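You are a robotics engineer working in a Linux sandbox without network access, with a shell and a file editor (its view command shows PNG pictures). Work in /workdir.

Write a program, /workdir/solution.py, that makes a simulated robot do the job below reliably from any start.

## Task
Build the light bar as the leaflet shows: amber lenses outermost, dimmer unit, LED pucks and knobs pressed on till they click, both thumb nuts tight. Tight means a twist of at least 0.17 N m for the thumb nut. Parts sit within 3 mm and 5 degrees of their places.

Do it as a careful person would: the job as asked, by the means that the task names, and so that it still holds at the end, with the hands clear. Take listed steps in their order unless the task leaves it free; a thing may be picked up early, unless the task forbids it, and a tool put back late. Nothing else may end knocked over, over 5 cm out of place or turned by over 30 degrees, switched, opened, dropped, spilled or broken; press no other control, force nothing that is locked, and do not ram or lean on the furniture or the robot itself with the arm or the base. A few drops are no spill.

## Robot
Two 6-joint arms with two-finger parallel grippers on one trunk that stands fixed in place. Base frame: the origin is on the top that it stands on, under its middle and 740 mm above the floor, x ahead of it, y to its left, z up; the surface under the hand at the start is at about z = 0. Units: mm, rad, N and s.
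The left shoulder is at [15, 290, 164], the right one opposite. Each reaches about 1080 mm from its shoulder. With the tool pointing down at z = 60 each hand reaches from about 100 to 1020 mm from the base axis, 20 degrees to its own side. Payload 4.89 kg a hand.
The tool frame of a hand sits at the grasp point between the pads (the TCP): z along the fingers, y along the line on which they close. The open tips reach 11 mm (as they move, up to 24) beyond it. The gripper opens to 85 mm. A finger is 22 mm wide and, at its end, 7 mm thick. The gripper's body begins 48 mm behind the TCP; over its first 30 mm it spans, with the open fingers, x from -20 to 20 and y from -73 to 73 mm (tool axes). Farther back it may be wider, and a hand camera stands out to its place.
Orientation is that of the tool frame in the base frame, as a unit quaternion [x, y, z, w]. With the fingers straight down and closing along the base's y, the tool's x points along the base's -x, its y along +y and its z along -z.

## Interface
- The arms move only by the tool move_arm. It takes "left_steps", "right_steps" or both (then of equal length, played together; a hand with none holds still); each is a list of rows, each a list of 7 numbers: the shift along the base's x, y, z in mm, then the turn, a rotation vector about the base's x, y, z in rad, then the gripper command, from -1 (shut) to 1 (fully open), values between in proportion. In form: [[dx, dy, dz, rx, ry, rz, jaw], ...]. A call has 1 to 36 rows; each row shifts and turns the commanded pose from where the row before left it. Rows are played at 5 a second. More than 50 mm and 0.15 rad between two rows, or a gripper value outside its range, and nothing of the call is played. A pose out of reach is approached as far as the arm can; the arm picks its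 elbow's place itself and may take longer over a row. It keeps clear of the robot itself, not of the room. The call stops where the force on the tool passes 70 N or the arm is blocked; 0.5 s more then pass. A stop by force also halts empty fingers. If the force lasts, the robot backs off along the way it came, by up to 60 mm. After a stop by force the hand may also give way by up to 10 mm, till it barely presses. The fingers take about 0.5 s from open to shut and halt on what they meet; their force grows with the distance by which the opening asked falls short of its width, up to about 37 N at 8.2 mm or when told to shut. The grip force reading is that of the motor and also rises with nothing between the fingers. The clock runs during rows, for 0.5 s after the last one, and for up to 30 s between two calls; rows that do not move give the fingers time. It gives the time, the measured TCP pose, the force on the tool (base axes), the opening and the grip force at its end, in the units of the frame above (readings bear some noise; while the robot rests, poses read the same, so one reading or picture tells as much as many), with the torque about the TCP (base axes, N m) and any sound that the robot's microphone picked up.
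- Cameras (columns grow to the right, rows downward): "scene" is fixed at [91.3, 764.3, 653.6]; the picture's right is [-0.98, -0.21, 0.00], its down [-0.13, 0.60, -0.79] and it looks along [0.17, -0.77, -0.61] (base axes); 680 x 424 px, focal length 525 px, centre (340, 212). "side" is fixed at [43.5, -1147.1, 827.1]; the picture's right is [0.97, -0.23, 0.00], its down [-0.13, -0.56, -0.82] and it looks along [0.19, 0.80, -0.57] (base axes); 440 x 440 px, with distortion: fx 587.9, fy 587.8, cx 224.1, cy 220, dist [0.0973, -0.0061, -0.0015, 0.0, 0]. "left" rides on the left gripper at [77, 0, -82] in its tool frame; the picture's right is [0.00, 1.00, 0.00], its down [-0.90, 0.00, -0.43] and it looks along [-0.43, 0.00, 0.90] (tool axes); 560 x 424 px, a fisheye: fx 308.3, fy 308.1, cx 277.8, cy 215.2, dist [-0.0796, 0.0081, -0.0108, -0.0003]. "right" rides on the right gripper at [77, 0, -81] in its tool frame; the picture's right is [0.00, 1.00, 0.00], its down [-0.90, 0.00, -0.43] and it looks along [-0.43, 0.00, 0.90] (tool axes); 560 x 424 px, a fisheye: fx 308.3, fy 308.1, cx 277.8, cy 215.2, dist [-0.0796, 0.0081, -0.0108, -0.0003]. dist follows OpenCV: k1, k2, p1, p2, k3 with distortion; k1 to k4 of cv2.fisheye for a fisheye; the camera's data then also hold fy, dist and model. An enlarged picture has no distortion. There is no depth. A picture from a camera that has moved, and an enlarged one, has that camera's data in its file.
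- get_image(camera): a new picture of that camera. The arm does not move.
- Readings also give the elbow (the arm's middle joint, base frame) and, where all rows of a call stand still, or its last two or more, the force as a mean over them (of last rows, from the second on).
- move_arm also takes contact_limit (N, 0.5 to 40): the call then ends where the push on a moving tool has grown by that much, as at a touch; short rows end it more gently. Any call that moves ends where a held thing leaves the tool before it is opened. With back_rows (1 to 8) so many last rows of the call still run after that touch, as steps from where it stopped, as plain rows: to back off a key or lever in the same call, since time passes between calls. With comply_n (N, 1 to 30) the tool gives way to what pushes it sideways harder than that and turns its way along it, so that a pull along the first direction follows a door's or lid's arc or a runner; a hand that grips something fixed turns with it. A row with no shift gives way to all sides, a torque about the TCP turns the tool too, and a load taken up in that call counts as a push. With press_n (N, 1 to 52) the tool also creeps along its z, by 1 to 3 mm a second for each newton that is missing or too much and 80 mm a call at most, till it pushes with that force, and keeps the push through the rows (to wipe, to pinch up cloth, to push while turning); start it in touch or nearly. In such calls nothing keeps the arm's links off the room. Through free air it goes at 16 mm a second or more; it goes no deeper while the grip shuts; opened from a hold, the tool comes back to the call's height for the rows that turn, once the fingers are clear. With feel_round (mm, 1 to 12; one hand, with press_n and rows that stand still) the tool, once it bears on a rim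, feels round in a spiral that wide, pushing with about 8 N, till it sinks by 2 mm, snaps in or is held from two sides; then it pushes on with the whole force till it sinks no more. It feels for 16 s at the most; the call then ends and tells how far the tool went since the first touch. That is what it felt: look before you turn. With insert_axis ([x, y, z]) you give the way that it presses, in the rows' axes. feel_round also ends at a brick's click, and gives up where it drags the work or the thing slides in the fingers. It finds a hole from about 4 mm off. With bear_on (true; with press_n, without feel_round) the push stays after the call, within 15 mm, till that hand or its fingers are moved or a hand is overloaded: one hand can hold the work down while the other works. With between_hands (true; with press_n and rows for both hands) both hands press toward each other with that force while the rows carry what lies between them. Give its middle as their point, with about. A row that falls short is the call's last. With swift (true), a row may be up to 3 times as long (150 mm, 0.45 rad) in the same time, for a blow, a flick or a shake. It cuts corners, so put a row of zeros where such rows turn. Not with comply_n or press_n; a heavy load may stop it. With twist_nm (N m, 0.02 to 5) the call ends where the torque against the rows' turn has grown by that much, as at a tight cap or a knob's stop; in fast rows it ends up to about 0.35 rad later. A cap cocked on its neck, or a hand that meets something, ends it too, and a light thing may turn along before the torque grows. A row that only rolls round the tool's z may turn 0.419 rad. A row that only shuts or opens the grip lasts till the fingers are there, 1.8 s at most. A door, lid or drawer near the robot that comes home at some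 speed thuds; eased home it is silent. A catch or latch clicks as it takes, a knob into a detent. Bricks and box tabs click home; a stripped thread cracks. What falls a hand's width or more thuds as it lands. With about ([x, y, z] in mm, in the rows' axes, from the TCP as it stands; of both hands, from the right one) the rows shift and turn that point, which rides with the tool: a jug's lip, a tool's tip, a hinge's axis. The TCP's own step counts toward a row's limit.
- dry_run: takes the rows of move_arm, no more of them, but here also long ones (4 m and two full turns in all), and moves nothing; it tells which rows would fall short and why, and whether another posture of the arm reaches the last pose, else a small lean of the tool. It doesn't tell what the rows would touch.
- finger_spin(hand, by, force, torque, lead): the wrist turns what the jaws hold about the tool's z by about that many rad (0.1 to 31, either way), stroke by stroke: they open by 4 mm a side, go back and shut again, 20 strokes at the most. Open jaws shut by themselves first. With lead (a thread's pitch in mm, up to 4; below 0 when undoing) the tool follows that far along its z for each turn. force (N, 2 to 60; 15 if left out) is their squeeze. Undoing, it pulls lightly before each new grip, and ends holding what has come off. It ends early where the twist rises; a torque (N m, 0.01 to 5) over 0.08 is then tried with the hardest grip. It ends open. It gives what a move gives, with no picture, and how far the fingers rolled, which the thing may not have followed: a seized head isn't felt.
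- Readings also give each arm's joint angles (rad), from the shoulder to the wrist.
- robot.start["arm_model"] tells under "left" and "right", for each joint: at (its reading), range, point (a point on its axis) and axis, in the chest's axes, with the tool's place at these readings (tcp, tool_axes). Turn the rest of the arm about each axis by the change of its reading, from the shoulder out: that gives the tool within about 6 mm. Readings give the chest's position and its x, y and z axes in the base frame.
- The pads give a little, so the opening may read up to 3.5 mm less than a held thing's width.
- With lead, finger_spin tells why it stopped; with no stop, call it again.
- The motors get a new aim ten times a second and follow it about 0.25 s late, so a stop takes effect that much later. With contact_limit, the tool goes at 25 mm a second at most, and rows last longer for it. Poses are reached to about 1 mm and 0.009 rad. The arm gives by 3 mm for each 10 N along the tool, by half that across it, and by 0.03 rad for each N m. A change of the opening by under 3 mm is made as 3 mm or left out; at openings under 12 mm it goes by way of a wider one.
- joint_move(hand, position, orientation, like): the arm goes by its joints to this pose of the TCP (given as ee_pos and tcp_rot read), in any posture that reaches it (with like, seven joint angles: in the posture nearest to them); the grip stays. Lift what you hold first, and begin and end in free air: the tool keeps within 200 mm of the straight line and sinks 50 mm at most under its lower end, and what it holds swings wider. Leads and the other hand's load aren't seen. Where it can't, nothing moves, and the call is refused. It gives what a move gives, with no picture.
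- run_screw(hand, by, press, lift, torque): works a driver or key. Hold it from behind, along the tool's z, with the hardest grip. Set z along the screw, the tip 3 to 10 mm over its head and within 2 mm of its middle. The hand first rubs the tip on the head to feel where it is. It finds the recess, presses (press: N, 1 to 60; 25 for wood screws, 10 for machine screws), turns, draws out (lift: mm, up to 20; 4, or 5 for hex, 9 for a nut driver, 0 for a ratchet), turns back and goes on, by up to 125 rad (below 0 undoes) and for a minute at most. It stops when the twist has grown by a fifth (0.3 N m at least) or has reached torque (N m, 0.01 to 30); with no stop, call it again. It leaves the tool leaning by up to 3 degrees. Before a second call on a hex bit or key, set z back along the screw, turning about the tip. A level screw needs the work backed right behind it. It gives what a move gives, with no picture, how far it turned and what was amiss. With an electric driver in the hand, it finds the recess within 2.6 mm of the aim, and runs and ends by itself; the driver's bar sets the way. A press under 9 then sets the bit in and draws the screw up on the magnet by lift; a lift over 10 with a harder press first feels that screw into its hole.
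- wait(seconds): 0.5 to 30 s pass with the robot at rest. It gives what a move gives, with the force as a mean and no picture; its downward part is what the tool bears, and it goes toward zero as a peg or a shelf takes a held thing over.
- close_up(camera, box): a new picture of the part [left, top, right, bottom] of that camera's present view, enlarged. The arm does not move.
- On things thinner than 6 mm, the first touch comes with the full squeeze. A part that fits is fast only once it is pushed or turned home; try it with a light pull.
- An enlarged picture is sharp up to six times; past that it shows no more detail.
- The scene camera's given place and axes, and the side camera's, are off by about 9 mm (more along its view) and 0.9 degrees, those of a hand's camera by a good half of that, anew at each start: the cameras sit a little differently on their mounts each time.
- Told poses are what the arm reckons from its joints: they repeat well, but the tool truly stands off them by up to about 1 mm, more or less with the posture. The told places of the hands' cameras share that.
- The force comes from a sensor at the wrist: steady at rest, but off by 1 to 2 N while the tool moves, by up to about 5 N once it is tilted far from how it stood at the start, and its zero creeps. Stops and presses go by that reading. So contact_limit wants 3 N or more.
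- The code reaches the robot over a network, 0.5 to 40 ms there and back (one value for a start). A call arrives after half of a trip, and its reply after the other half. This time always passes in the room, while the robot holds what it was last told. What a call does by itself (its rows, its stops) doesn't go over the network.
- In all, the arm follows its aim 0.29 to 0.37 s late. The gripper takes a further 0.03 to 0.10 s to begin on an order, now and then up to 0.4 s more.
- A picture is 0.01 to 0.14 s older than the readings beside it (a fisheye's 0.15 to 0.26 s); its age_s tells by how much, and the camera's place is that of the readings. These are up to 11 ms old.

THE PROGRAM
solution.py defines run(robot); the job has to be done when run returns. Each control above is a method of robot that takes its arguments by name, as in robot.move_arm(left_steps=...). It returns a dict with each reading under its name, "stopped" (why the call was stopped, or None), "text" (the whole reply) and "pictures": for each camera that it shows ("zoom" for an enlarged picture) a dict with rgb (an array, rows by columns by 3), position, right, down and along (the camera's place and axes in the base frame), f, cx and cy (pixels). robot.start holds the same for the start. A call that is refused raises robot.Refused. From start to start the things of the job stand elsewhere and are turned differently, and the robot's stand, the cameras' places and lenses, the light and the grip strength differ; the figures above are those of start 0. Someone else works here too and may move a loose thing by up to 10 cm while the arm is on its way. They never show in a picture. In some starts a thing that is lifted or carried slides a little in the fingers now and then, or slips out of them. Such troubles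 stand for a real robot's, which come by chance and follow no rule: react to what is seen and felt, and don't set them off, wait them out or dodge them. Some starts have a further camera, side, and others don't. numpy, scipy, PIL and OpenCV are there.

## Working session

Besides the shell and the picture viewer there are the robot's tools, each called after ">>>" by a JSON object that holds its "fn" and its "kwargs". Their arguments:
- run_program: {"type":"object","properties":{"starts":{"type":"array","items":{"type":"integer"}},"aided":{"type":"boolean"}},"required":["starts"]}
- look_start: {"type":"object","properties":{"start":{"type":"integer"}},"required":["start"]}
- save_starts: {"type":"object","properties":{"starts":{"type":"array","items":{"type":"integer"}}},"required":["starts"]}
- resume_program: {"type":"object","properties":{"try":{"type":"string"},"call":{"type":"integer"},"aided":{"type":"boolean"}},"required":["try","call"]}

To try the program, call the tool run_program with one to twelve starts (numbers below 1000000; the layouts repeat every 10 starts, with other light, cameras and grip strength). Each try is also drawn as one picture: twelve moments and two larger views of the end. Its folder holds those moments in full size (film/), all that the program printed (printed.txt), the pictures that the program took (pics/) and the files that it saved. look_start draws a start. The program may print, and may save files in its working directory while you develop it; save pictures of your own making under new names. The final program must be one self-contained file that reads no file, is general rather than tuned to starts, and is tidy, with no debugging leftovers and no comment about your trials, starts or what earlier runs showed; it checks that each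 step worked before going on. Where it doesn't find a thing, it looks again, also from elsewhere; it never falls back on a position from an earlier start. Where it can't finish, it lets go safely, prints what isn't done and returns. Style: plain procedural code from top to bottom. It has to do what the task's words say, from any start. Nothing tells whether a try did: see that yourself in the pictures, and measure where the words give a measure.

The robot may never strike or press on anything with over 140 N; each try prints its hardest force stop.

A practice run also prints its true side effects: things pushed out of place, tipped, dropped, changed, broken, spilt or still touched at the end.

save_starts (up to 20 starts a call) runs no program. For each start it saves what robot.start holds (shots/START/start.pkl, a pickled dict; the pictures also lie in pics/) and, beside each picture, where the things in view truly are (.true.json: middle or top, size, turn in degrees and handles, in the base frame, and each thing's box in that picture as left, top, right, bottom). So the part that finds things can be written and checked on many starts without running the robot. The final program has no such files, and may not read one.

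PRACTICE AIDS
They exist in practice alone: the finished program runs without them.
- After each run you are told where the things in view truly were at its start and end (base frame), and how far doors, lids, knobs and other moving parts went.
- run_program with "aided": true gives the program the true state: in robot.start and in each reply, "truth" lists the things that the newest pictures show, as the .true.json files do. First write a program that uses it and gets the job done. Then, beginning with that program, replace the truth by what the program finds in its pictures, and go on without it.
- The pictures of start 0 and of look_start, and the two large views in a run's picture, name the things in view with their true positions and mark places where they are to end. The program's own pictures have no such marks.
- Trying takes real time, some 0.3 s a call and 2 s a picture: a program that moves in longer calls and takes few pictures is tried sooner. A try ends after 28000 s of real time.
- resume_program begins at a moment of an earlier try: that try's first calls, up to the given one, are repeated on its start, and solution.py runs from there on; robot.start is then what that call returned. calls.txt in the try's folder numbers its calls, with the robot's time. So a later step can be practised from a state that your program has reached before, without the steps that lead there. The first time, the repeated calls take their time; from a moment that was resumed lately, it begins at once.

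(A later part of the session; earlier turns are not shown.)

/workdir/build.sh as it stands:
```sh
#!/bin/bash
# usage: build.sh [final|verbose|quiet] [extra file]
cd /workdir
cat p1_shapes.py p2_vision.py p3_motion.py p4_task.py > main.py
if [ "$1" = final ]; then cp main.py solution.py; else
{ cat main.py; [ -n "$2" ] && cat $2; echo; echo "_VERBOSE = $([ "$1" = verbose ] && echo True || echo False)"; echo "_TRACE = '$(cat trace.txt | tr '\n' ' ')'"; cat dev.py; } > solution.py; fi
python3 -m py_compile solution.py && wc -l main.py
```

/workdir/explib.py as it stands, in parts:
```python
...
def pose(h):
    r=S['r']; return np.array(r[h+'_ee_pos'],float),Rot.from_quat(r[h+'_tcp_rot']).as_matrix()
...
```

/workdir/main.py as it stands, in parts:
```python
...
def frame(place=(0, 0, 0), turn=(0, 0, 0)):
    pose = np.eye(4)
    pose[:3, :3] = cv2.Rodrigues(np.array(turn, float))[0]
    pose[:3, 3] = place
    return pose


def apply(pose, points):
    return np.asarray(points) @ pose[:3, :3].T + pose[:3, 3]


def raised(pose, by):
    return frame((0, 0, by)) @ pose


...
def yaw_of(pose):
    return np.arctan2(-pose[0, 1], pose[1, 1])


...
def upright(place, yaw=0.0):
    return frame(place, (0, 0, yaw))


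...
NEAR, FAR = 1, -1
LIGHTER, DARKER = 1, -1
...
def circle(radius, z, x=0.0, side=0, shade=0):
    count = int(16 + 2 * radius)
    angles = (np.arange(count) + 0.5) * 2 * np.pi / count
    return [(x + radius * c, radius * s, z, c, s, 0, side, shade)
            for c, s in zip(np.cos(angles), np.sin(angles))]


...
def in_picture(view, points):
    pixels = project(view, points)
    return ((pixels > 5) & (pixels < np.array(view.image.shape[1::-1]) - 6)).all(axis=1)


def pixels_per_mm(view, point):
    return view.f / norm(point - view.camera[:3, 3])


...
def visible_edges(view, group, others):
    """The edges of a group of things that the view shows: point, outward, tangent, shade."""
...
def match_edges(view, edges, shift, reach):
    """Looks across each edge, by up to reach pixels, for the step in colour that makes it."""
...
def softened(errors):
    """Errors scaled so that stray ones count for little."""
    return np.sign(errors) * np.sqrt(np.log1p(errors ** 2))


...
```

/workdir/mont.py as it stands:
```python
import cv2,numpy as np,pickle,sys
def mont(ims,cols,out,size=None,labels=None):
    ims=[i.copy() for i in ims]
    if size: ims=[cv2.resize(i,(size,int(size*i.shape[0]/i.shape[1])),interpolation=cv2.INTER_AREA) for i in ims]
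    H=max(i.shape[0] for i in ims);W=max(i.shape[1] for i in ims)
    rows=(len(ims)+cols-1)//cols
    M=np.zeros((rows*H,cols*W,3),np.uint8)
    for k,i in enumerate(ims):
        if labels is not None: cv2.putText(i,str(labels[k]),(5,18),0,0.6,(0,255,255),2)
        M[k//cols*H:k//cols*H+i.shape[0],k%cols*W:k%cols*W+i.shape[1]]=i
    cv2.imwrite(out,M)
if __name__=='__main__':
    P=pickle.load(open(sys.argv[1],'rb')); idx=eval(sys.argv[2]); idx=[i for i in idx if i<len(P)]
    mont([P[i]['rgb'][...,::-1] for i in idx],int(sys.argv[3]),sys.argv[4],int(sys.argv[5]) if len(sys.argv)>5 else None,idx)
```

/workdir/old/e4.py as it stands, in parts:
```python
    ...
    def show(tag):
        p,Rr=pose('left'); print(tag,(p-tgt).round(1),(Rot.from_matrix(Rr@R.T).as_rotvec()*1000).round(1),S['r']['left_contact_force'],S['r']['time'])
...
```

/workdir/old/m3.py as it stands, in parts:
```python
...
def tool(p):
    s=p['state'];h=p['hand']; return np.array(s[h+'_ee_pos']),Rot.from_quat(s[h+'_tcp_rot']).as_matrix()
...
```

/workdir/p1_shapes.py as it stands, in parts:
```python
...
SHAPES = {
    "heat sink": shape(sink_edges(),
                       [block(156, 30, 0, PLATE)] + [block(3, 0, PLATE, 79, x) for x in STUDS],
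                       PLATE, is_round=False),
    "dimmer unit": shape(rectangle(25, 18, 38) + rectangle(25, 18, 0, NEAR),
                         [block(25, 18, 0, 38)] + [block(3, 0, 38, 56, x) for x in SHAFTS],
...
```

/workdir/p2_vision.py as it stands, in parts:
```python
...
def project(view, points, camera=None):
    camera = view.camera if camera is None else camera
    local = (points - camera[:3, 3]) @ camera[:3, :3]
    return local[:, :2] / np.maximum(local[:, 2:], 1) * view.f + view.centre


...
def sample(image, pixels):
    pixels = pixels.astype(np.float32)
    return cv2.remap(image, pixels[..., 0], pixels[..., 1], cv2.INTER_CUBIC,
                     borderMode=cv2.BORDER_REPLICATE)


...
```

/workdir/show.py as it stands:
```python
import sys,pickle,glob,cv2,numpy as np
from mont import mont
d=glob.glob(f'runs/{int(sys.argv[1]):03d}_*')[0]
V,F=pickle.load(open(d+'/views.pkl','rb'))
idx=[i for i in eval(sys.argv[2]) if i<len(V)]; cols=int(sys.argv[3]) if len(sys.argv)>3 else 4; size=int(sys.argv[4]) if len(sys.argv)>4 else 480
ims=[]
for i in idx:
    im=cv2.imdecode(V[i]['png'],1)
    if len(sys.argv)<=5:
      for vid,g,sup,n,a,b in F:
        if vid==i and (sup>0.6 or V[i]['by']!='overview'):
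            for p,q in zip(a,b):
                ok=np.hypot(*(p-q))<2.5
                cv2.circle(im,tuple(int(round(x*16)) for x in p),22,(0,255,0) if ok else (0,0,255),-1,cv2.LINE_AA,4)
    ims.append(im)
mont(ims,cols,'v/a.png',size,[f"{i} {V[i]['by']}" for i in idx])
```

>>> {"fn": "run_program", "kwargs": {"starts": [5]}}

```text
start 5: the program ran to its end; ended at 130 s after 75 calls; force stops 0; side effects: bar knob1 is still touched; picture: runs/013_start5/film.png
truly, at the start (base frame, mm): heat sink middle [272.0, 18.0, 40.0], turned -90.0 degrees; reflector cup middle [345.0, 435.0, 21.0], turned -100.0 degrees; amber lens middle [195.0, -278.0, 13.0], turned -87.0 degrees; reflector cup middle [416.0, 424.0, 21.0], turned -100.0 degrees; opal lens middle [271.0, -348.0, 13.0], turned -87.0 degrees; reflector cup middle [401.0, 354.0, 21.0], turned -100.0 degrees; opal lens middle [197.0, -350.0, 13.0], turned -87.0 degrees; reflector cup middle [391.0, 281.0, 21.0], turned -100.0 degrees; amber lens middle [268.0, -272.0, 13.0], turned -87.0 degrees; light bar cover middle [412.0, 6.0, 23.0], turned -113.0 degrees; spacer sleeve middle [201.0, -426.0, 25.0], turned -87.0 degrees; spacer sleeve middle [261.0, -423.0, 25.0], turned -87.0 degrees; dimmer unit middle [269.0, 444.0, 32.0], turned -97.0 degrees; led puck middle [253.0, 368.0, 10.0], turned -100.0 degrees; led puck middle [246.0, 304.0, 10.0], turned -100.0 degrees; led puck middle [313.0, 290.0, 10.0], turned -100.0 degrees
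truly, at the end (base frame, mm): heat sink middle [272.0, 18.0, 40.0], turned -90.0 degrees; reflector cup middle [345.0, 435.0, 21.0], turned -100.0 degrees; amber lens middle [195.0, -278.0, 13.0], turned -87.0 degrees; reflector cup middle [416.0, 424.0, 21.0], turned -100.0 degrees; opal lens middle [271.0, -348.0, 13.0], turned -87.0 degrees; reflector cup middle [401.0, 354.0, 21.0], turned -100.0 degrees; opal lens middle [197.0, -350.0, 13.0], turned -87.0 degrees; reflector cup middle [391.0, 281.0, 21.0], turned -100.0 degrees; amber lens middle [268.0, -272.0, 13.0], turned -87.0 degrees; light bar cover middle [412.0, 6.0, 23.0], turned -113.0 degrees; spacer sleeve middle [201.0, -426.0, 25.0], turned -87.0 degrees; spacer sleeve middle [261.0, -423.0, 25.0], turned -87.0 degrees; dimmer unit middle [269.0, 444.0, 32.0], turned -97.0 degrees; led puck middle [253.0, 368.0, 10.0], turned -100.0 degrees; led puck middle [246.0, 304.0, 10.0], turned -100.0 degrees; led puck middle [313.0, 290.0, 10.0], turned -100.0 degrees
[-0.3, -0.2, 0.3] T [0.03, -0.04, 0.01] w 36.3 
    #61 t110.3 move r 1  [340.2, -320.5, 46.3] F [-0.3, 0.1, 0.1] T [-0.02, -0.05, 0.01] w 36.3 
  < align True (array([-0.31, -0.59,  0.45]), array([-2.45,  1.41,  2.24]))
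  #62 t112.1 move r 6 {'contact_limit': 4} [341.0, -319.8, 32.6] F [-0.5, -0.1, 0.2] T [0.03, -0.07, 0.01] w 36.3 
  #63 t113.8 move r 3  [341.0, -319.8, 32.6] F [-0.2, -0.2, 0.1] T [0.03, -0.04, 0.01] w 0.0 
  #64 t115.2 move r 3  [341.0, -319.8, 32.6] F [-0.4, 0.1, 0.2] T [0.0, -0.06, 0.02] w 35.9 
  #65 t116.4 move r 3  [340.9, -320.0, 38.8] F [-0.2, 0.1, 0.1] T [-0.03, -0.02, -0.01] w 35.9 
  #66 t118.1 move r 5  [340.7, -319.5, 123.0] F [0.0, 0.0, 0.6] T [-0.01, -0.01, 0.0] w 35.9 
< pick False 
> pick  knob[348.24, -423.71, 4.25, 90.0, 0.0] #66
  > plan_grasp  right knob[348.24, -423.71, 4.25, 90.0, 0.0] #66
  < plan_grasp (-1.31,0.00) 
  #68 t120.0 move r 6  [348.9, -423.8, 121.7] F [-0.5, 0.8, 0.1] T [-0.12, -0.07, 0.0] w 30.0 
  > look_at_part  right knob[348.24, -423.71, 4.25, 90.0, 0.0] #68
    fit v16 knob 1 sup 0.94/49 [-0.19 -0.08  0.98] [0.43 0.14 0.  ] res 0.23
    fit v16 knob 1 sup 0.33/49 [ 0.39 -0.07  0.11] [ 0.03 -0.   -0.  ] res 0.47
    fit v16 knob 1 sup 0.12/49 [-0.18  0.25 -0.06] [ 0.05  0.01 -0.  ] res 1.60
  < look_at_part True 
  #71 t122.0 move r 1  [348.0, -423.6, 121.6] F [0.0, 0.6, -0.1] T [-0.09, 0.0, 0.0] w 30.0 
  #72 t125.7 move r 15 {'contact_limit': 6} [347.7, -423.8, 48.0] F [-0.4, 0.2, 0.4] T [-0.03, -0.07, 0.02] w 30.0 
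  > align  right [347.92, -423.9, 48.19, 15.0, 180.0] #72
    #73 t126.5 move r 1  [347.8, -423.9, 48.1] F [-0.4, 0.1, 0.6] T [0.0, -0.08, 0.01] w 30.0 
  < align True (array([-0.12,  0.  , -0.09]), array([ 1.98,  0.26, -1.19]))
  #74 t128.5 move r 7 {'contact_limit': 4} [347.9, -424.1, 32.6] F [0.2, -0.1, -0.2] T [0.01, 0.03, 0.02] w 30.0 
  #75 t129.9 move r 3  [347.9, -424.0, 32.6] F [0.0, -0.2, 0.0] T [0.02, -0.02, 0.02] w 17.8 
Traceback (most recent call last):
  File "solution.py", line 981, in run
    try: _run(_Proxy(robot))
         ~~~~^^^^^^^^^^^^^^^
  File "solution.py", line 891, in run
    if not pick(job, part): continue
           ~~~~^^^^^^^^^^^
  File "solution.py", line 949, in g
    try: r = f(*a, **k)
             ~^^^^^^^^^
  File "solution.py", line 715, in pick
    job.loose.remove(part)
    ~~~~~~~~~~~~~~~~^^^^^^
ValueError: The truth value of an array with more than one element is ambiguous. Use a.any() or a.all()
END calls 75 dry 2 views 17 real 63 bar 1
```

```bash
cd /workdir && sed -i 's/        job.loose.remove(part)/        job.loose = [thing for thing in job.loose if thing is not part]/' p4_task.py && grep -E 'survey|thumb|#5[0-9] ' runs/013_start5/printed.txt | cut -c1-700; grep -E '< survey' runs/012_start0/printed.txt | grep -o "('LED p', [^)]*)" | tr '\n' ' '; ls runs/013_start5/film; python3 show.py 13 "[13,15,16]" 3 560 raw; cp v/a.png v/b.png; python3 -c "
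import cv2,glob
from mont import mont
f=sorted(glob.glob('runs/013_start5/film/*'))
mont([cv2.imread('v/b.png')[:,:1680],cv2.resize(cv2.imread('runs/013_start5/film.png')[600:],None,fx=1.3,fy=1.3)],1,'v/a.png')"
```

```text
> survey  #36
< survey None [('cover', [412.3, 6.3, 0.1]), ('refle', [398.9, 352.9, 5.5]), ('refle', [415.9, 423.3, 5.2]), ('refle', [392.3, 280.2, 5.2]), ('dimme', [269.0, 442.5, 5.5]), ('refle', [344.8, 433.8, 5.2]), ('LED p', [253.7, 365.7, 4.4]), ('LED p', [327.3, 355.2, 4.7]), ('LED p', [244.4, 302.9, 4.6]), ('LED p', [313.8, 288.4, 4.5]), ('opal ', [270.0, -347.6, 4.1]), ('opal ', [195.9, -350.7, 4.5]), ('space', [200.1, -425.8, 4.2]), ('amber', [193.9, -277.6, 4.3]), ('amber', [267.0, -271.6, 3.8]), ('space', [260.0, -422.6, 4.2]), ('thumb', [338.0, -263.4, 4.3]), ('thumb', [341.1, -319.6, 4.4]), ('knob', [345.7, -374.3, 4.3]), ('knob', [348.2, -423.7, 4.3])]
> pick  thumb nut[341.06, -319.56, 4.35, 90.0, 0.0] #50
  > plan_grasp  right thumb nut[341.06, -319.56, 4.35, 90.0, 0.0] #50
  #52 t100.6 move r 12  [341.0, -319.5, 120.7] F [-0.1, 0.3, 0.7] T [-0.04, -0.03, 0.0] w 36.3 
  > look_at_part  right thumb nut[341.06, -319.56, 4.35, 90.0, 0.0] #52
    fit v15 thumb nut 1 sup 1.00/62 [-0.74  0.96  2.75] [-0.07 -0.03  0.  ] res 0.15
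  #55 t102.5 move r 1  [341.2, -320.2, 120.7] F [-0.2, -0.3, 0.9] T [0.05, -0.02, 0.01] w 36.3 
  #56 t106.2 move r 15 {'contact_limit': 6} [341.0, -320.6, 45.3] F [-0.1, -0.3, 0.9] T [0.05, -0.02, 0.02] w 36.3 
    #57 t107.0 move r 1  [341.0, -319.4, 46.5] F [-0.2, -0.7, 0.7] T [0.09, -0.04, 0.0] w 36.3 
    #58 t107.8 move r 1  [340.1, -319.2, 45.3] F [-0.1, -0.1, 0.3] T [0.02, -0.03, 0.01] w 36.3 
    #59 t108.6 move r 1  [341.2, -320.6, 46.4] F [-0.4, 0.7, -0.2] T [-0.1, -0.06, 0.0] w 36.3 
('LED p', [293.1, 207.0, 4.4]) ('LED p', [224.7, 202.8, 4.4]) ('LED p', [216.3, 267.0, 4.7]) ('LED p', [289.7, 274.2, 4.5]) ('LED p', [216.3, 267.2, 4.7]) ('LED p', [224.8, 203.2, 4.4]) ('LED p', [290.0, 275.0, 4.6]) ('LED p', [252.8, 266.6, 4.6]) 00_0s.png
01_15s.png
02_21s.png
03_37s.png
04_50s.png
05_55s.png
06_73s.png
07_82s.png
08_98s.png
09_112s.png
10_118s.png
11_130s.png
```

View /workdir/v/a.png

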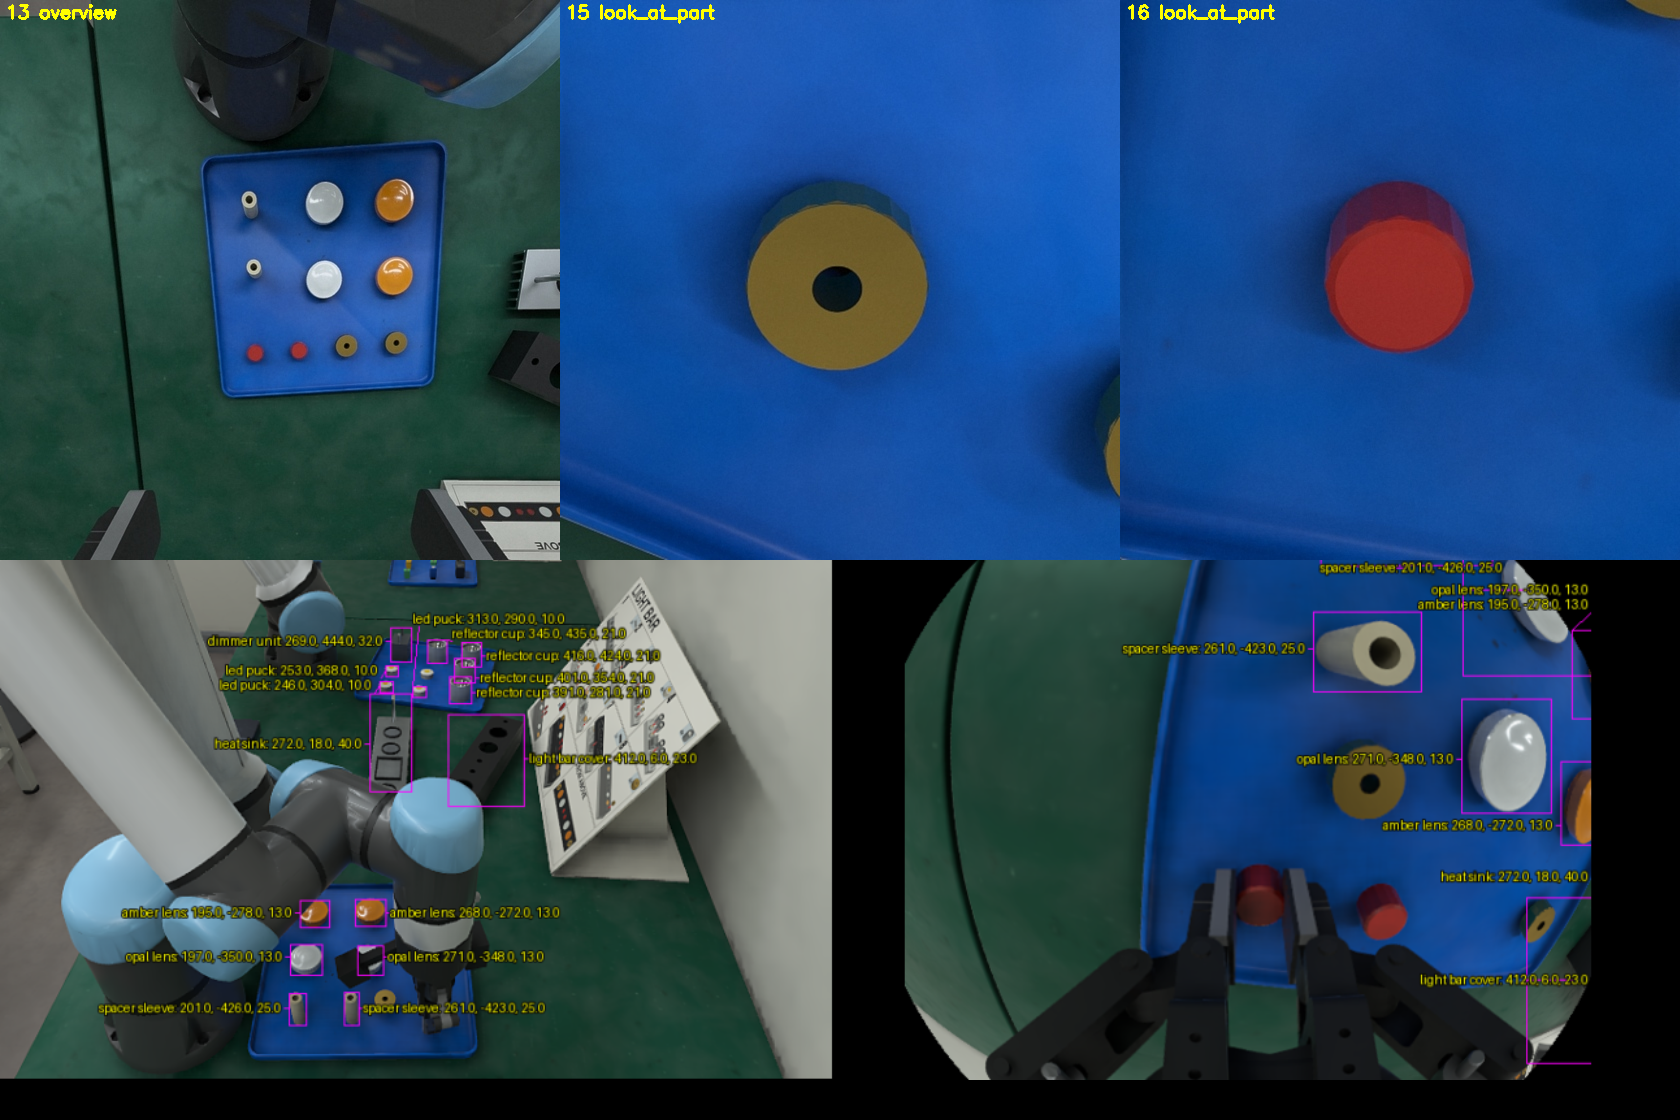

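```bash
cd /workdir && sed -i 's/        if not pick(job, part): continue/        if not pick(job, part):\n            survey(job); part = max([t for t in job.loose if t.kind == kind], key=lambda t: t.pose[0, 3])\n            if not pick(job, part): continue/' x1.py && ./build.sh quiet x1.py
```

```text
883 main.py
```

>>> {"fn": "run_program", "kwargs": {"starts": [5]}}

```text
start 5: the program ran to its end; ended at 541 s after 326 calls; force stops 0; side effects: none; picture: runs/014_start5/film.png
truly, at the start (base frame, mm): heat sink middle [272.0, 18.0, 40.0], turned -90.0 degrees; reflector cup middle [345.0, 435.0, 21.0], turned -100.0 degrees; amber lens middle [195.0, -278.0, 13.0], turned -87.0 degrees; reflector cup middle [416.0, 424.0, 21.0], turned -100.0 degrees; opal lens middle [271.0, -348.0, 13.0], turned -87.0 degrees; reflector cup middle [401.0, 354.0, 21.0], turned -100.0 degrees; opal lens middle [197.0, -350.0, 13.0], turned -87.0 degrees; reflector cup middle [391.0, 281.0, 21.0], turned -100.0 degrees; amber lens middle [268.0, -272.0, 13.0], turned -87.0 degrees; light bar cover middle [412.0, 6.0, 23.0], turned -113.0 degrees; spacer sleeve middle [201.0, -426.0, 25.0], turned -87.0 degrees; spacer sleeve middle [261.0, -423.0, 25.0], turned -87.0 degrees; dimmer unit middle [269.0, 444.0, 32.0], turned -97.0 degrees; led puck middle [253.0, 368.0, 10.0], turned -100.0 degrees; led puck middle [246.0, 304.0, 10.0], turned -100.0 degrees; led puck middle [313.0, 290.0, 10.0], turned -100.0 degrees
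truly, at the end (base frame, mm): heat sink middle [272.0, 18.0, 40.0], turned -90.0 degrees; reflector cup middle [345.0, 435.0, 21.0], turned -100.0 degrees; amber lens middle [195.0, -278.0, 13.0], turned -87.0 degrees; reflector cup middle [416.0, 424.0, 21.0], turned -97.0 degrees; opal lens middle [271.0, -348.0, 13.0], turned -87.0 degrees; reflector cup middle [401.0, 354.0, 21.0], turned -100.0 degrees; opal lens middle [197.0, -350.0, 13.0], turned -87.0 degrees; reflector cup middle [391.0, 281.0, 21.0], turned -100.0 degrees; amber lens middle [268.0, -272.0, 13.0], turned -87.0 degrees; light bar cover middle [412.0, 6.0, 23.0], turned -113.0 degrees; spacer sleeve middle [201.0, -426.0, 25.0], turned -87.0 degrees; spacer sleeve middle [260.0, -424.0, 25.0], turned -105.0 degrees; dimmer unit middle [269.0, 444.0, 32.0], turned -97.0 degrees; led puck middle [253.0, 368.0, 10.0], turned -100.0 degrees; led puck middle [246.0, 304.0, 10.0], turned -100.0 degrees; led puck middle [313.0, 290.0, 10.0], turned -100.0 degrees
[-0.5  -0.02 -0.08] [ 0.33  0.17 -0.  ] res 0.28
< look_at_held True (array([ 0.05,  0.07, 26.6 ]), array([ 0.77, -0.99]))
> pick  reflector cup[415.82, 423.32, 5.36, 90.0, 0.0] #257
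  > plan_grasp  left reflector cup[415.82, 423.32, 5.36, 90.0, 0.0] #257
  < plan_grasp (-1.83,0.00) 
  > look_at_part  left reflector cup[415.82, 423.32, 5.36, 90.0, 0.0] #259
    fit v40 reflector cup 1 sup 0.97/101 [-0.12 -0.66 -0.47] [ 0.07  0.07 -0.  ] res 0.12
    fit v40 reflector cup 1 sup 0.17/100 [ 0.42 -0.06 -0.83] [ 0.11  0.02 -0.  ] res 0.72
    fit v40 reflector cup 1 sup 0.13/100 [0.44 0.4  0.21] [-0.15 -0.18  0.  ] res 0.64
  < look_at_part True 
  > align  left [415.68, 423.6, 66.65, -15.0, 180.0] #263
  < align True (array([-0.08, -0.5 , -0.15]), array([-3.18,  6.47, -1.06]))
  > look_at_held  #270
    fit v41 reflector cup 1 sup 1.00/93 [ 0.14 -0.23 -0.14] [-0.07  0.05  0.  ] res 0.15
  < look_at_held True (array([-0.48, -0.18, 33.44]), array([-0.02,  0.3 ]))
< pick True 
> look_at_held  #275
  fit v42 reflector cup 1 sup 0.90/92 [ 0.06  0.47 -0.18] [0.14 0.09 0.  ] res 0.13
< look_at_held True (array([-0.51,  0.33, 33.62]), array([-0.11,  0.15]))
#289 t474.4 move l 31 {'contact_limit': 4} [415.8, 423.8, 38.2] F [0.1, 0.2, 1.0] T [0.0, -0.03, -0.01] w 39.6 stopped in row 31 (left hand): the force on the tool changed by as much as was asked; the commanded pose now lies on the row's line, as far along as the tool got
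> pick  dimmer unit[268.98, 443.73, 5.37, 82.8, 0.0] #292
  > plan_grasp  left dimmer unit[268.98, 443.73, 5.37, 82.8, 0.0] #292
  < plan_grasp (-1.57,0.13) 
  > look_at_part  left dimmer unit[268.98, 443.73, 5.37, 82.8, 0.0] #297
    fit v45 dimmer unit 1 sup 1.00/96 [ 0.13 -0.32 -0.32] [-0.33  0.03  0.1 ] res 0.07
    fit v45 dimmer unit 1 sup 0.49/96 [ 0.12  0.4  -0.26] [-0.01  0.03  0.12] res 0.04
    fit v45 dimmer unit 1 sup 0.58/96 [-0.2  -0.73 -0.41] [-0.32  0.03  0.13] res 0.06
  < look_at_part True 
  > align  left [270.34, 443.69, 69.97, -7.1, 172.5] #301
  < align True (array([0.16, 0.31, 0.23]), array([-2.15, -0.43, -0.25]))
  > look_at_held  #304
    fit v46 dimmer unit 1 sup 0.86/79 [ 0.11  0.4  -0.72] [-0.04 -0.36  0.07] res 0.12
  < look_at_held True (array([-3.59, -0.13, 36.82]), array([7.96, 0.26]))
< pick True 
> look_at_held  #309
  fit v47 dimmer unit 1 sup 0.93/70 [0.23 0.44 0.14] [ 0.07 -0.03 -0.07] res 0.09
< look_at_held True (array([-3.8 ,  0.34, 36.65]), array([7.99, 0.19]))
END calls 326 dry 50 views 50 real 280 bar 1
```

```bash
cd /workdir && python3 -c "
import pickle
V,F=pickle.load(open('runs/014_start5/views.pkl','rb'))
I=[i for i,v in enumerate(V) if v['by']=='view_from' and v['held']]; print(I)
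import os; os.system(f'python3 show.py 14 \"{I[:12]}\" 4 480 raw')"; grep STOP -i runs/014_start5/printed.txt | cut -c1-200 | head -20
```

```text
[18, 19, 23, 24, 28, 29, 33, 34, 38, 39, 43, 44, 48, 49]
#79 t150.2 move r 30 {'contact_limit': 4} [340.5, -319.8, 33.4] F [0.2, 0.1, 1.0] T [0.0, -0.05, 0.01] w 21.8 stopped in row 30 (right hand): the force on the tool changed by as much as was asked; the
#112 t213.9 move r 30 {'contact_limit': 4} [347.5, -423.1, 36.3] F [-0.1, 0.4, 0.9] T [-0.05, -0.05, 0.01] w 17.8 stopped in row 30 (right hand): the force on the tool changed by as much as was asked;
#218 t340.1 move r 31 {'contact_limit': 4} [260.2, -423.9, 54.3] F [-0.1, -0.2, 1.5] T [0.01, -0.08, 0.03] w 13.7 stopped in row 31 (right hand): the force on the tool changed by as much as was asked;
#289 t474.4 move l 31 {'contact_limit': 4} [415.8, 423.8, 38.2] F [0.1, 0.2, 1.0] T [0.0, -0.03, -0.01] w 39.6 stopped in row 31 (left hand): the force on the tool changed by as much as was asked; the
```

View /workdir/v/a.png

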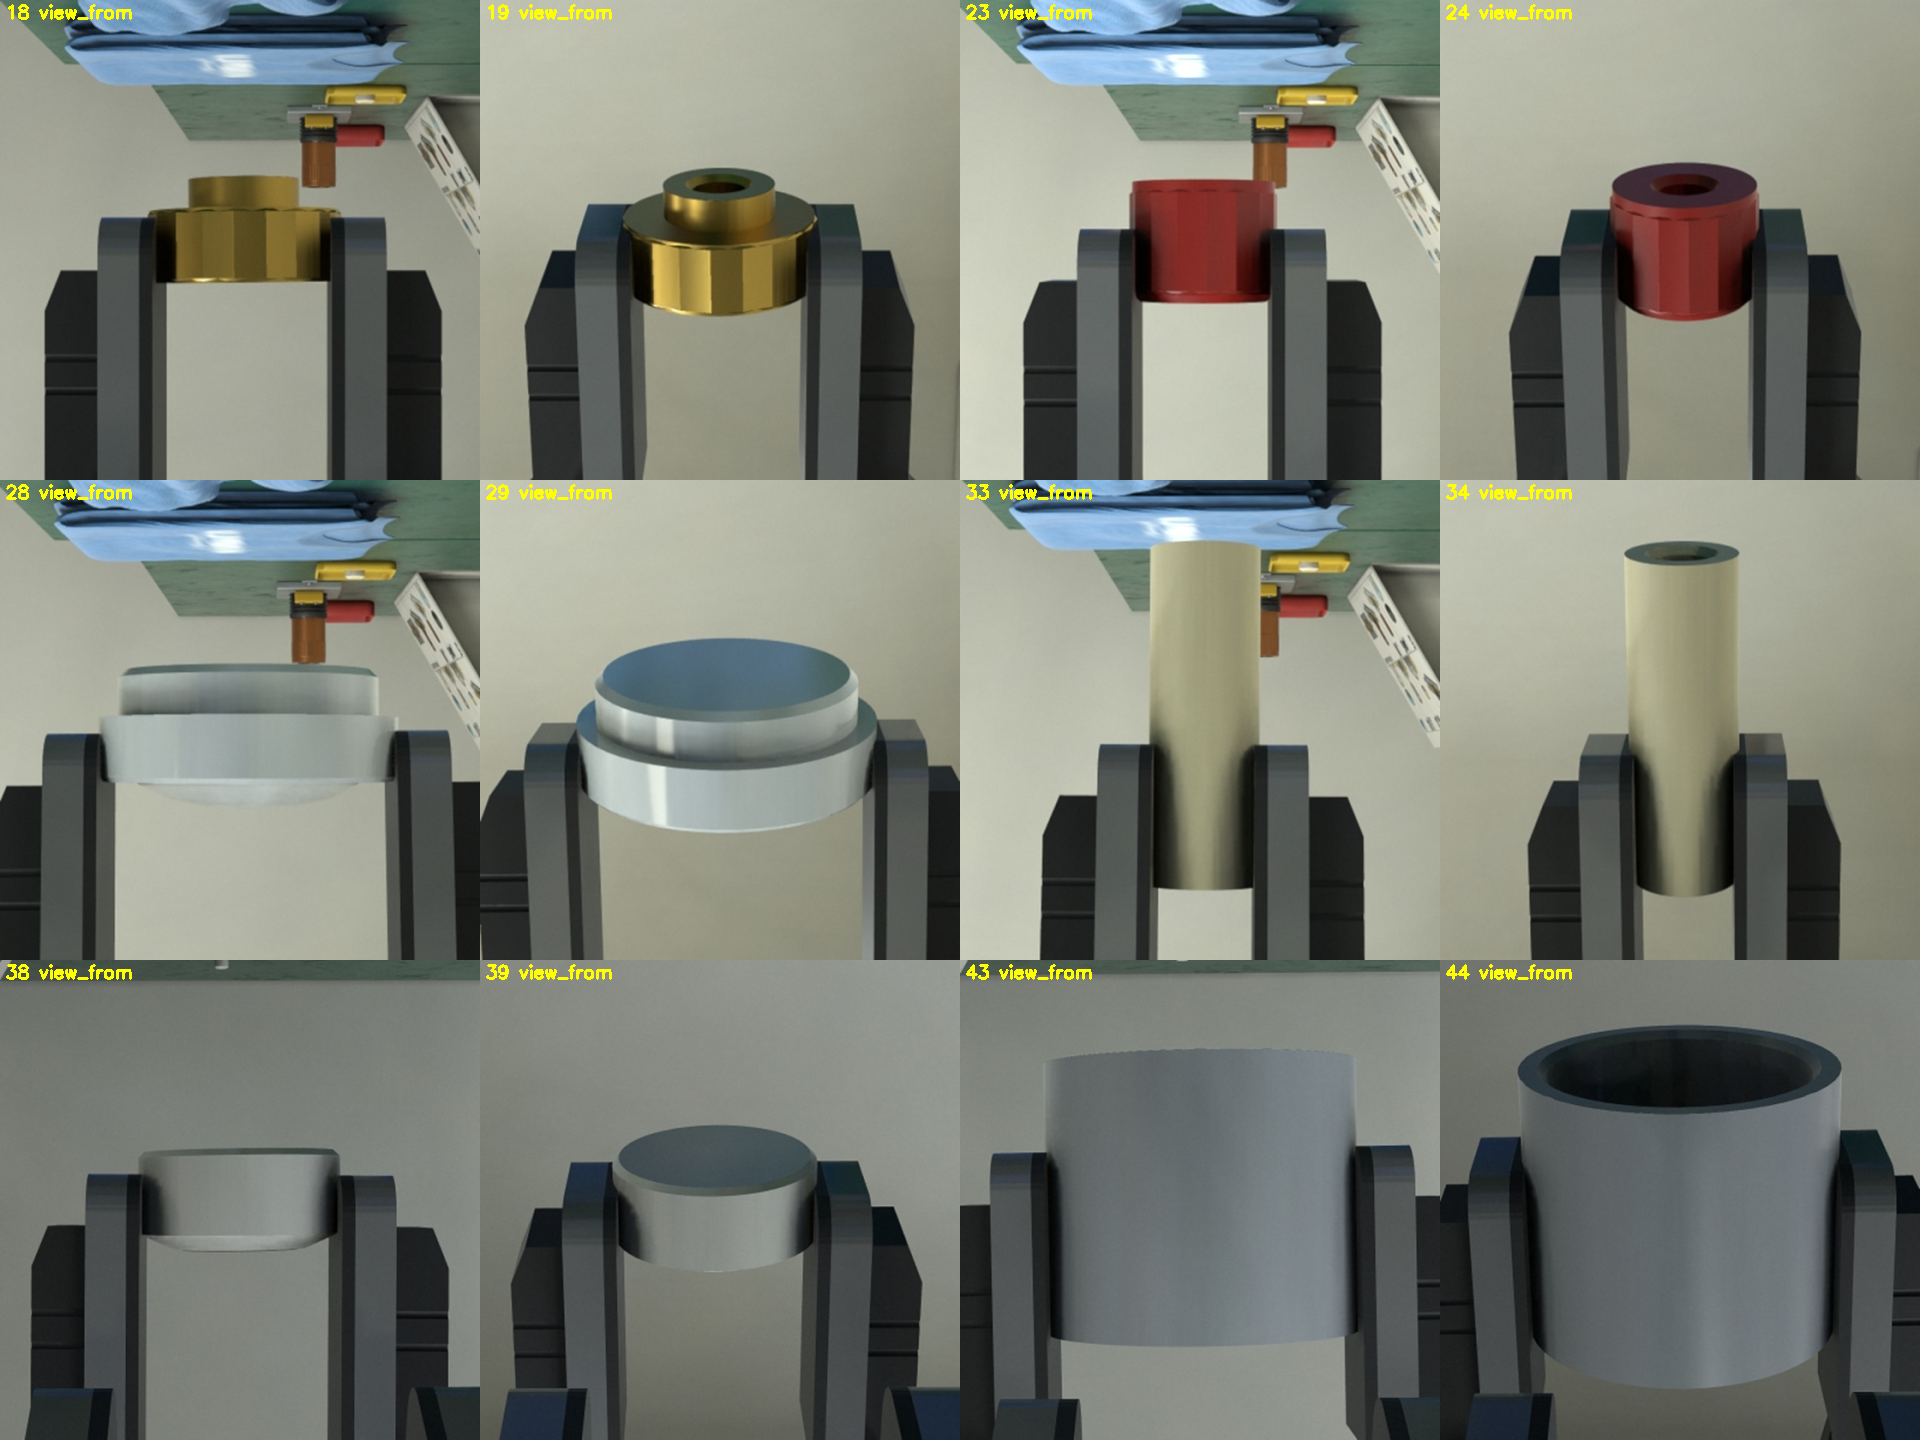

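```bash
cd /workdir && cat > tlib.py <<'EOF'
import pickle,time,glob
exec(open('/workdir/p1_shapes.py').read()+open('/workdir/p2_vision.py').read())
from mont import mont
np.set_printoptions(precision=2,suppress=True,linewidth=200)
def load(n):
    V,F=pickle.load(open(glob.glob(f'/workdir/runs/{n:03d}_*')[0]+'/views.pkl','rb'))
    return V,F
def mk(d):
    v=Record(**d); v.image=cv2.GaussianBlur(cv2.imdecode(d['png'],1)[...,::-1].astype(np.float32),(0,0),0.8)
    v.bar=[Record(kind=k,pose=p) for k,p in d['bar']]; v.loose=[Record(kind=k,pose=p) for k,p in d['loose']]
    return v
EOF
cat > t3.py <<'EOF'
exec(open('tlib.py').read())
V,F=load(14)
from scipy.signal import find_peaks
for i,R in ((18,12),(23,9),(28,19),(33,7),(38,13),(43,20),(48,25)):
    v=mk(V[i]); o=mk(V[i-1]); pose=o.tool@o.held[1]
    c=v.camera[:3,3]-pose[:3,3]; c[2]=0; c/=norm(c); t=np.cross([0,0,1],c)
    zs=np.arange(-4,60,.05)
    for r in ([R,7] if R==12 else [R,16.5,0] if R==19 else [R,0] if R in(13,25) else [R]):
        P=pose[:3,3]+r*c+zs[:,None]*np.array([0,0,1]); pr=np.mean([sample(v.image,project(v,P+k*t)[None])[0] for k in (-.5,0,.5)],axis=0); d=norm(pr[4:]-pr[:-4],axis=1)
        k=find_peaks(d,height=5,prominence=4)[0]; print(o.held[0],'r',r,[(round(float(zs[j+2]),2),int(d[j])) for j in k if zs[j]<SHAPES[o.held[0]].height+4])
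    for z in ([2,4.4] if R==12 else [1,2.3] if R==9 else [3,7] if R==19 else [1.8] if R==13 else [4]):
        ys=np.arange(-26,26,.05); P=pose[:3,3]+ys[:,None]*t+(0,0,z); pr=sample(v.image,project(v,P)[None])[0]; d=norm(pr[4:]-pr[:-4],axis=1)
        k=find_peaks(d,height=9,prominence=6)[0]; print('    z',z,[round(float(ys[j+2]),2) for j in k if abs(ys[j])<R+2])
EOF
python3 t3.py
```

```text
thumb nut r 12 [(-2.65, 91), (1.35, 20), (1.65, 20), (9.55, 10), (10.15, 108)]
thumb nut r 7 [(-3.0, 88), (1.1, 19), (1.45, 19), (9.55, 10), (10.15, 105)]
    z 2 [-12.6, -10.95, -9.5, -6.45, -2.7, 1.45, 5.35, 8.85, 11.15, 12.45, 13.1]
    z 4.4 [-12.7, -11.15, -10.8, -9.5, -6.45, -2.7, 1.4, 5.4, 8.85, 11.35, 11.8, 13.45]
knob r 9 [(-2.1, 118), (-0.85, 16), (-0.55, 17), (11.5, 11), (11.8, 13), (12.1, 10), (13.0, 127)]
    z 1 [-8.85, -8.45, 3.85, 7.2, 9.2, 9.55, 9.95]
    z 2.3 [-8.85, -8.45, -3.7, 7.2, 9.25, 9.9]
opal lens r 19 [(-0.55, 57), (0.4, 29), (4.9, 11), (5.25, 73), (12.75, 40), (13.4, 11), (16.0, 6)]
opal lens r 16.5 [(-0.7, 57), (0.25, 29), (4.8, 11), (5.2, 72), (12.75, 40), (13.45, 11), (16.1, 5)]
opal lens r 0 [(-1.7, 53), (-0.6, 26), (4.35, 10), (4.75, 69), (13.0, 38), (13.75, 11), (16.65, 5)]
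    z 3 [-16.75, -16.35, 16.05]
    z 7 [-20.4, -19.05, 18.35, 18.75]
spacer sleeve r 7 [(-3.65, 102), (-1.55, 7), (-0.0, 50), (43.1, 53)]
    z 4 [-6.8, -6.4, 7.35]
LED puck r 13 [(-0.8, 55), (-0.0, 76), (9.7, 31), (10.05, 8), (11.5, 57), (11.8, 30)]
LED puck r 0 [(-1.1, 52), (-0.25, 72), (0.05, 5), (10.1, 30), (10.5, 8), (12.05, 54), (12.35, 31)]
    z 1.8 [-13.05, -11.65, 12.8]
reflector cup r 20 [(-0.75, 32), (33.85, 29)]
    z 4 [-19.95, -19.6, 19.6, 20.15]
dimmer unit r 25 [(0.35, 118), (1.05, 30), (13.7, 32), (15.3, 31), (17.5, 34), (19.15, 35), (21.35, 33), (23.0, 34), (25.2, 34), (26.85, 35), (29.05, 35), (30.7, 37), (36.8, 110), (37.1, 7)]
dimmer unit r 0 [(-2.0, 106), (-1.25, 28), (13.2, 29), (15.0, 28), (17.65, 30), (19.45, 31), (22.05, 30), (23.85, 32), (26.4, 31), (28.25, 33), (30.85, 32), (32.7, 34), (39.7, 98), (40.0, 7)]
    z 4 []
```

```bash
cd /workdir && cat > t4.py <<'EOF'
exec(open('tlib.py').read())
import sys
RUNS=[load(n) for n in (12,14)]
def refine(kind,fn,g,free,dz,bys=('look_at_held','look_at_part'),show=None,maxn=14):
    items=[]
    for V,F in RUNS:
        seen=set()
        for vid,grp,sup,n,a,b in F:
            if len(grp)==1 and grp[0][0].endswith(kind) and V[vid]['by'] in bys and sup>0.6 and vid not in seen:
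                seen.add(vid); p=grp[0][1]
                items.append([mk(V[vid]),raised(upright(p[:3,3],yaw_of(p)),dz),grp[0][0]])
    items=items[::max(1,len(items)//maxn)]
    g=np.array(g,float); X=np.zeros((len(items),6)); full=items[0][2]
    sp=np.array([1,1,1,.003,.003,0 if SHAPES[full].is_round else .01])
    for reach_mm in (1.0,0.6,0.35,0.25):
        E=np.array(fn(*g),float); M=[]
        for (v,p,k),x in zip(items,X):
            SHAPES[k].edges=E; pose=p@frame(x[:3]*sp[:3],x[3:]*sp[3:])
            ed=visible_edges(v,[Record(kind=k,pose=pose)],[]); m=match_edges(v,ed,np.eye(4),max(2,reach_mm*pixels_per_mm(v,p[:3,3])))
            loc=apply(inv(pose),m.points); m.idx=np.array([norm(E[:,:3]-q,axis=1).argmin() for q in loc]); m.n=len(ed); M.append(m)
        cnt=[len(fn(*g))]
        def res(u,split=False):
            gg=g.copy(); gg[free]=u[:len(free)]; E=np.array(fn(*gg),float); out=[]
            for (v,p,k),x,m in zip(items,u[len(free):].reshape(-1,6),M):
                pose=p@frame(x[:3]*sp[:3],x[3:]*sp[3:])
                out.append(((project(v,apply(pose,E[m.idx,:3]))-m.pixels)*m.across).sum(1))
            if split: return out
            return np.r_[softened(np.concatenate(out)/max(.5,reach_mm*1.5)),u[len(free):]*.5,(u[:len(free)]-g[free])*.5]
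        u=least_squares(res,np.r_[g[free],X.ravel()],method='lm',max_nfev=1500).x; r=res(u,True); g[free]=u[:len(free)]; X=u[len(free):].reshape(-1,6)
    print(kind,g,'res',np.round([np.median(abs(a)) for a in r],2),'sup',np.round([(abs(a)<1).sum()/m.n for a,m in zip(r,M)],2))
    print('   z on tray',[(v.by[8:9],round(p[2,3]+x[2],2)) for (v,p,k),x in zip(items,X) if p[2,3]<10])
    E=np.array(fn(*g)); key=np.round(np.c_[np.hypot(E[:,0],E[:,1]) if SHAPES[full].is_round else 0*E[:,0],E[:,2]],1)
    idx=np.concatenate([m.idx for m in M]); rr=np.concatenate(r)
    print('   per edge',[(k.tolist(),round(float(np.median(abs(rr[(key[idx]==k).all(1)]))),2),int((key[idx]==k).all(1).sum())) for k in np.unique(key,axis=0)])
def C(r,z,r0,**k):
    return [(x*r/r0,y*r/r0,*rest) for x,y,*rest in circle(r0,z,**k)]
if __name__=='__main__':
    refine('nut',lambda R,H,r,Rb,hb:C(R,H,12)+C(r,H,3.3,shade=LIGHTER)+C(Rb,hb,12,side=NEAR),[11.7,13,3.3,12,4.3],[0,2,3],-2.7)
    refine('knob',lambda R,H,r,h,Rb,hb:C(R,H,9,side=FAR)+C(r,h,8,side=NEAR)+C(Rb,hb,9,side=NEAR),[9,14.2,8.1,15,9,0],[1,2,5],-1)
    refine('puck',lambda R,H,r,h,hb:C(R,H,13)+C(r,h,6)+C(R,hb,13,side=NEAR),[13,10.5,6,12.3,0.8],[2,3,4],-.6)
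    refine('cup',lambda R,H,r,h,hb:C(R,H,20)+C(r,h,17,side=NEAR)+C(R,hb,20,side=NEAR),[20,34.5,17,33.5,0],[2,3,4],0)
    refine('lens',lambda R,H,hb:C(R,H,19)+C(R,hb,19,side=NEAR),[19,13.4,6],[2],-1)
    refine('sleeve',lambda R,H,r,hb:C(R,H,7)+C(r,H,3.5)+C(R,hb,7,side=NEAR),[7,43,3.5,0],[2,3],0)
EOF
python3 t4.py | sed 's/np.float64//g'
```

```text
nut [11.87 13.    3.31 11.98  4.3 ] res [0.14 0.12 0.2  0.12 0.1  0.15 0.16 0.16 0.11 0.08 0.11] sup [0.95 0.92 0.86 0.86 0.98 0.96 0.87 0.83 0.96 1.   0.82]
   z on tray [('p', (6.39)), ('h', (5.6)), ('p', (6.48)), ('h', (5.5)), ('p', (6.96)), ('h', (5.48))]
   per edge [([3.3, 13.0], 0.09, 241), ([11.9, 13.0], 0.13, 359), ([12.0, 4.3], 0.26, 168)]
knob [ 9.   14.09  7.98 15.    9.    0.15] res [0.21 0.12 0.11 0.09 0.21 0.14 0.15 0.13 0.18 0.12 0.14] sup [0.82 0.93 0.95 0.98 0.9  0.95 0.82 0.9  0.9  0.95 0.93]
   z on tray [('p', (4.49)), ('h', (4.27)), ('p', (4.82)), ('h', (4.3)), ('p', (4.56)), ('h', (4.17))]
   per edge [([8.0, 15.0], 0.09, 148), ([9.0, 0.2], 0.14, 154), ([9.0, 14.1], 0.23, 152)]
puck [13.   10.5   6.01 12.66  0.76] res [0.09 0.09 0.15 0.17 0.19 0.08 0.21 0.17 0.16 0.09 0.2  0.11 0.19 0.09 0.18 0.18 0.17 0.11 0.17 0.2 ] sup [1.   1.   0.96 0.97 0.97 1.   0.99 0.99 0.96 1.   0.97 0.95 0.95 1.   0.97 0.96 0.94 1.   0.99 1.  ]
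   z on tray [('p', (5.01)), ('p', (5.03)), ('h', (4.73)), ('p', (5.16)), ('h', (4.82)), ('p', (4.89)), ('h', (4.45)), ('p', (5.21)), ('h', (4.78)), ('p', (5.07)), ('h', (5.04))]
   per edge [([6.0, 12.7], 0.2, 560), ([13.0, 0.8], 0.1, 349), ([13.0, 10.5], 0.14, 706)]
cup [20.   34.5  16.94 33.51  0.04] res [0.08 0.1  0.08 0.14 0.07 0.1  0.09 0.1  0.08 0.09 0.1  0.14 0.09 0.12 0.12 0.11 0.08 0.1  0.14] sup [0.98 0.96 0.9  0.86 0.99 0.99 0.93 0.85 0.99 0.96 0.97 0.82 0.98 0.98 0.95 0.84 0.98 0.99 0.89]
   z on tray [('p', (5.08)), ('h', (4.78)), ('p', (4.75)), ('h', (4.5)), ('p', (4.66)), ('h', (4.72)), ('p', (5.01)), ('h', (4.46)), ('p', (4.93)), ('h', (4.79))]
   per edge [([16.9, 33.5], 0.16, 384), ([20.0, 0.0], 0.09, 402), ([20.0, 34.5], 0.09, 904)]
lens [19.   13.4   5.96] res [0.08 0.13 0.12 0.15 0.09 0.13 0.13 0.19 0.06 0.11 0.13 0.11 0.05 0.11 0.11 0.13 0.06 0.11 0.13] sup [0.99 0.9  0.9  0.94 0.97 0.94 0.93 0.89 0.96 0.93 0.96 0.93 0.97 0.91 0.88 0.93 0.97 0.94 0.88]
   z on tray [('p', (4.11)), ('h', (4.01)), ('p', (4.22)), ('h', (4.0)), ('p', (4.56)), ('h', (3.99)), ('p', (4.67)), ('h', (4.08)), ('p', (4.58)), ('h', (4.45))]
   per edge [([19.0, 6.0], 0.1, 405), ([19.0, 13.4], 0.1, 891)]
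sleeve [ 7.   43.    3.54  0.06] res [0.06 0.08 0.08 0.08 0.06 0.09 0.08 0.11 0.06 0.07 0.13] sup [1.   0.9  0.95 0.95 0.99 0.98 0.8  0.76 1.   1.   0.88]
   z on tray [('p', (5.16)), ('h', (4.22)), ('p', (4.82)), ('h', (4.54)), ('p', (4.63)), ('h', (4.43))]
   per edge [([3.5, 43.0], 0.1, 227), ([7.0, 0.1], 0.06, 147), ([7.0, 43.0], 0.08, 253)]
```

```bash
cd /workdir && cat > t5.py <<'EOF'
exec(open('tlib.py').read())
V,F=load(12)
def rect(v,z,x0,x1,y0,y1,c):
    X,Y=np.meshgrid(np.arange(x0,x1,c),np.arange(y0,y1,c),indexing='ij'); P=np.c_[X.ravel(),Y.ravel(),np.full(X.size,z)]
    return (sample(v.image,project(v,P).reshape(*X.shape,2))*in_picture(v,P).reshape(*X.shape,1)).clip(0,255).astype(np.uint8)[...,::-1]
ims=[]
for z in (4,10,16):
    a=rect(mk(V[11]),z,150,430,140,440,.5); b=rect(mk(V[12]),z,150,430,140,440,.5)
    ims.append(np.dstack([a[...,0],b[...,0],b[...,0]]))
mont(ims,3,'v/a.png')
for i in (11,12,13,14):
    a=rect(mk(V[i]),12,0,600,-700,700,2.).astype(float); m=(a[...,0]>2*a[...,2])&(a[...,0]>1.4*a[...,1])&(a[...,0]>40)
    for c in cv2.findContours(m.astype(np.uint8),cv2.RETR_EXTERNAL,cv2.CHAIN_APPROX_SIMPLE)[0]:
        if cv2.contourArea(c)>500: print(i,np.round(np.hstack(cv2.minAreaRect(c)),1))
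EOF
python3 t5.py
```

```text
11 [492.4 145.8 126.1 126.1  85.4]
12 [492.1 145.8 126.1 125.8  85.6]
13 [166.1 144.1 125.8 126.3   7.1]
14 [429.3 152.1 123.6  15.8  79.1]
14 [178.4 146.2 103.9 125.8   7.1]
```

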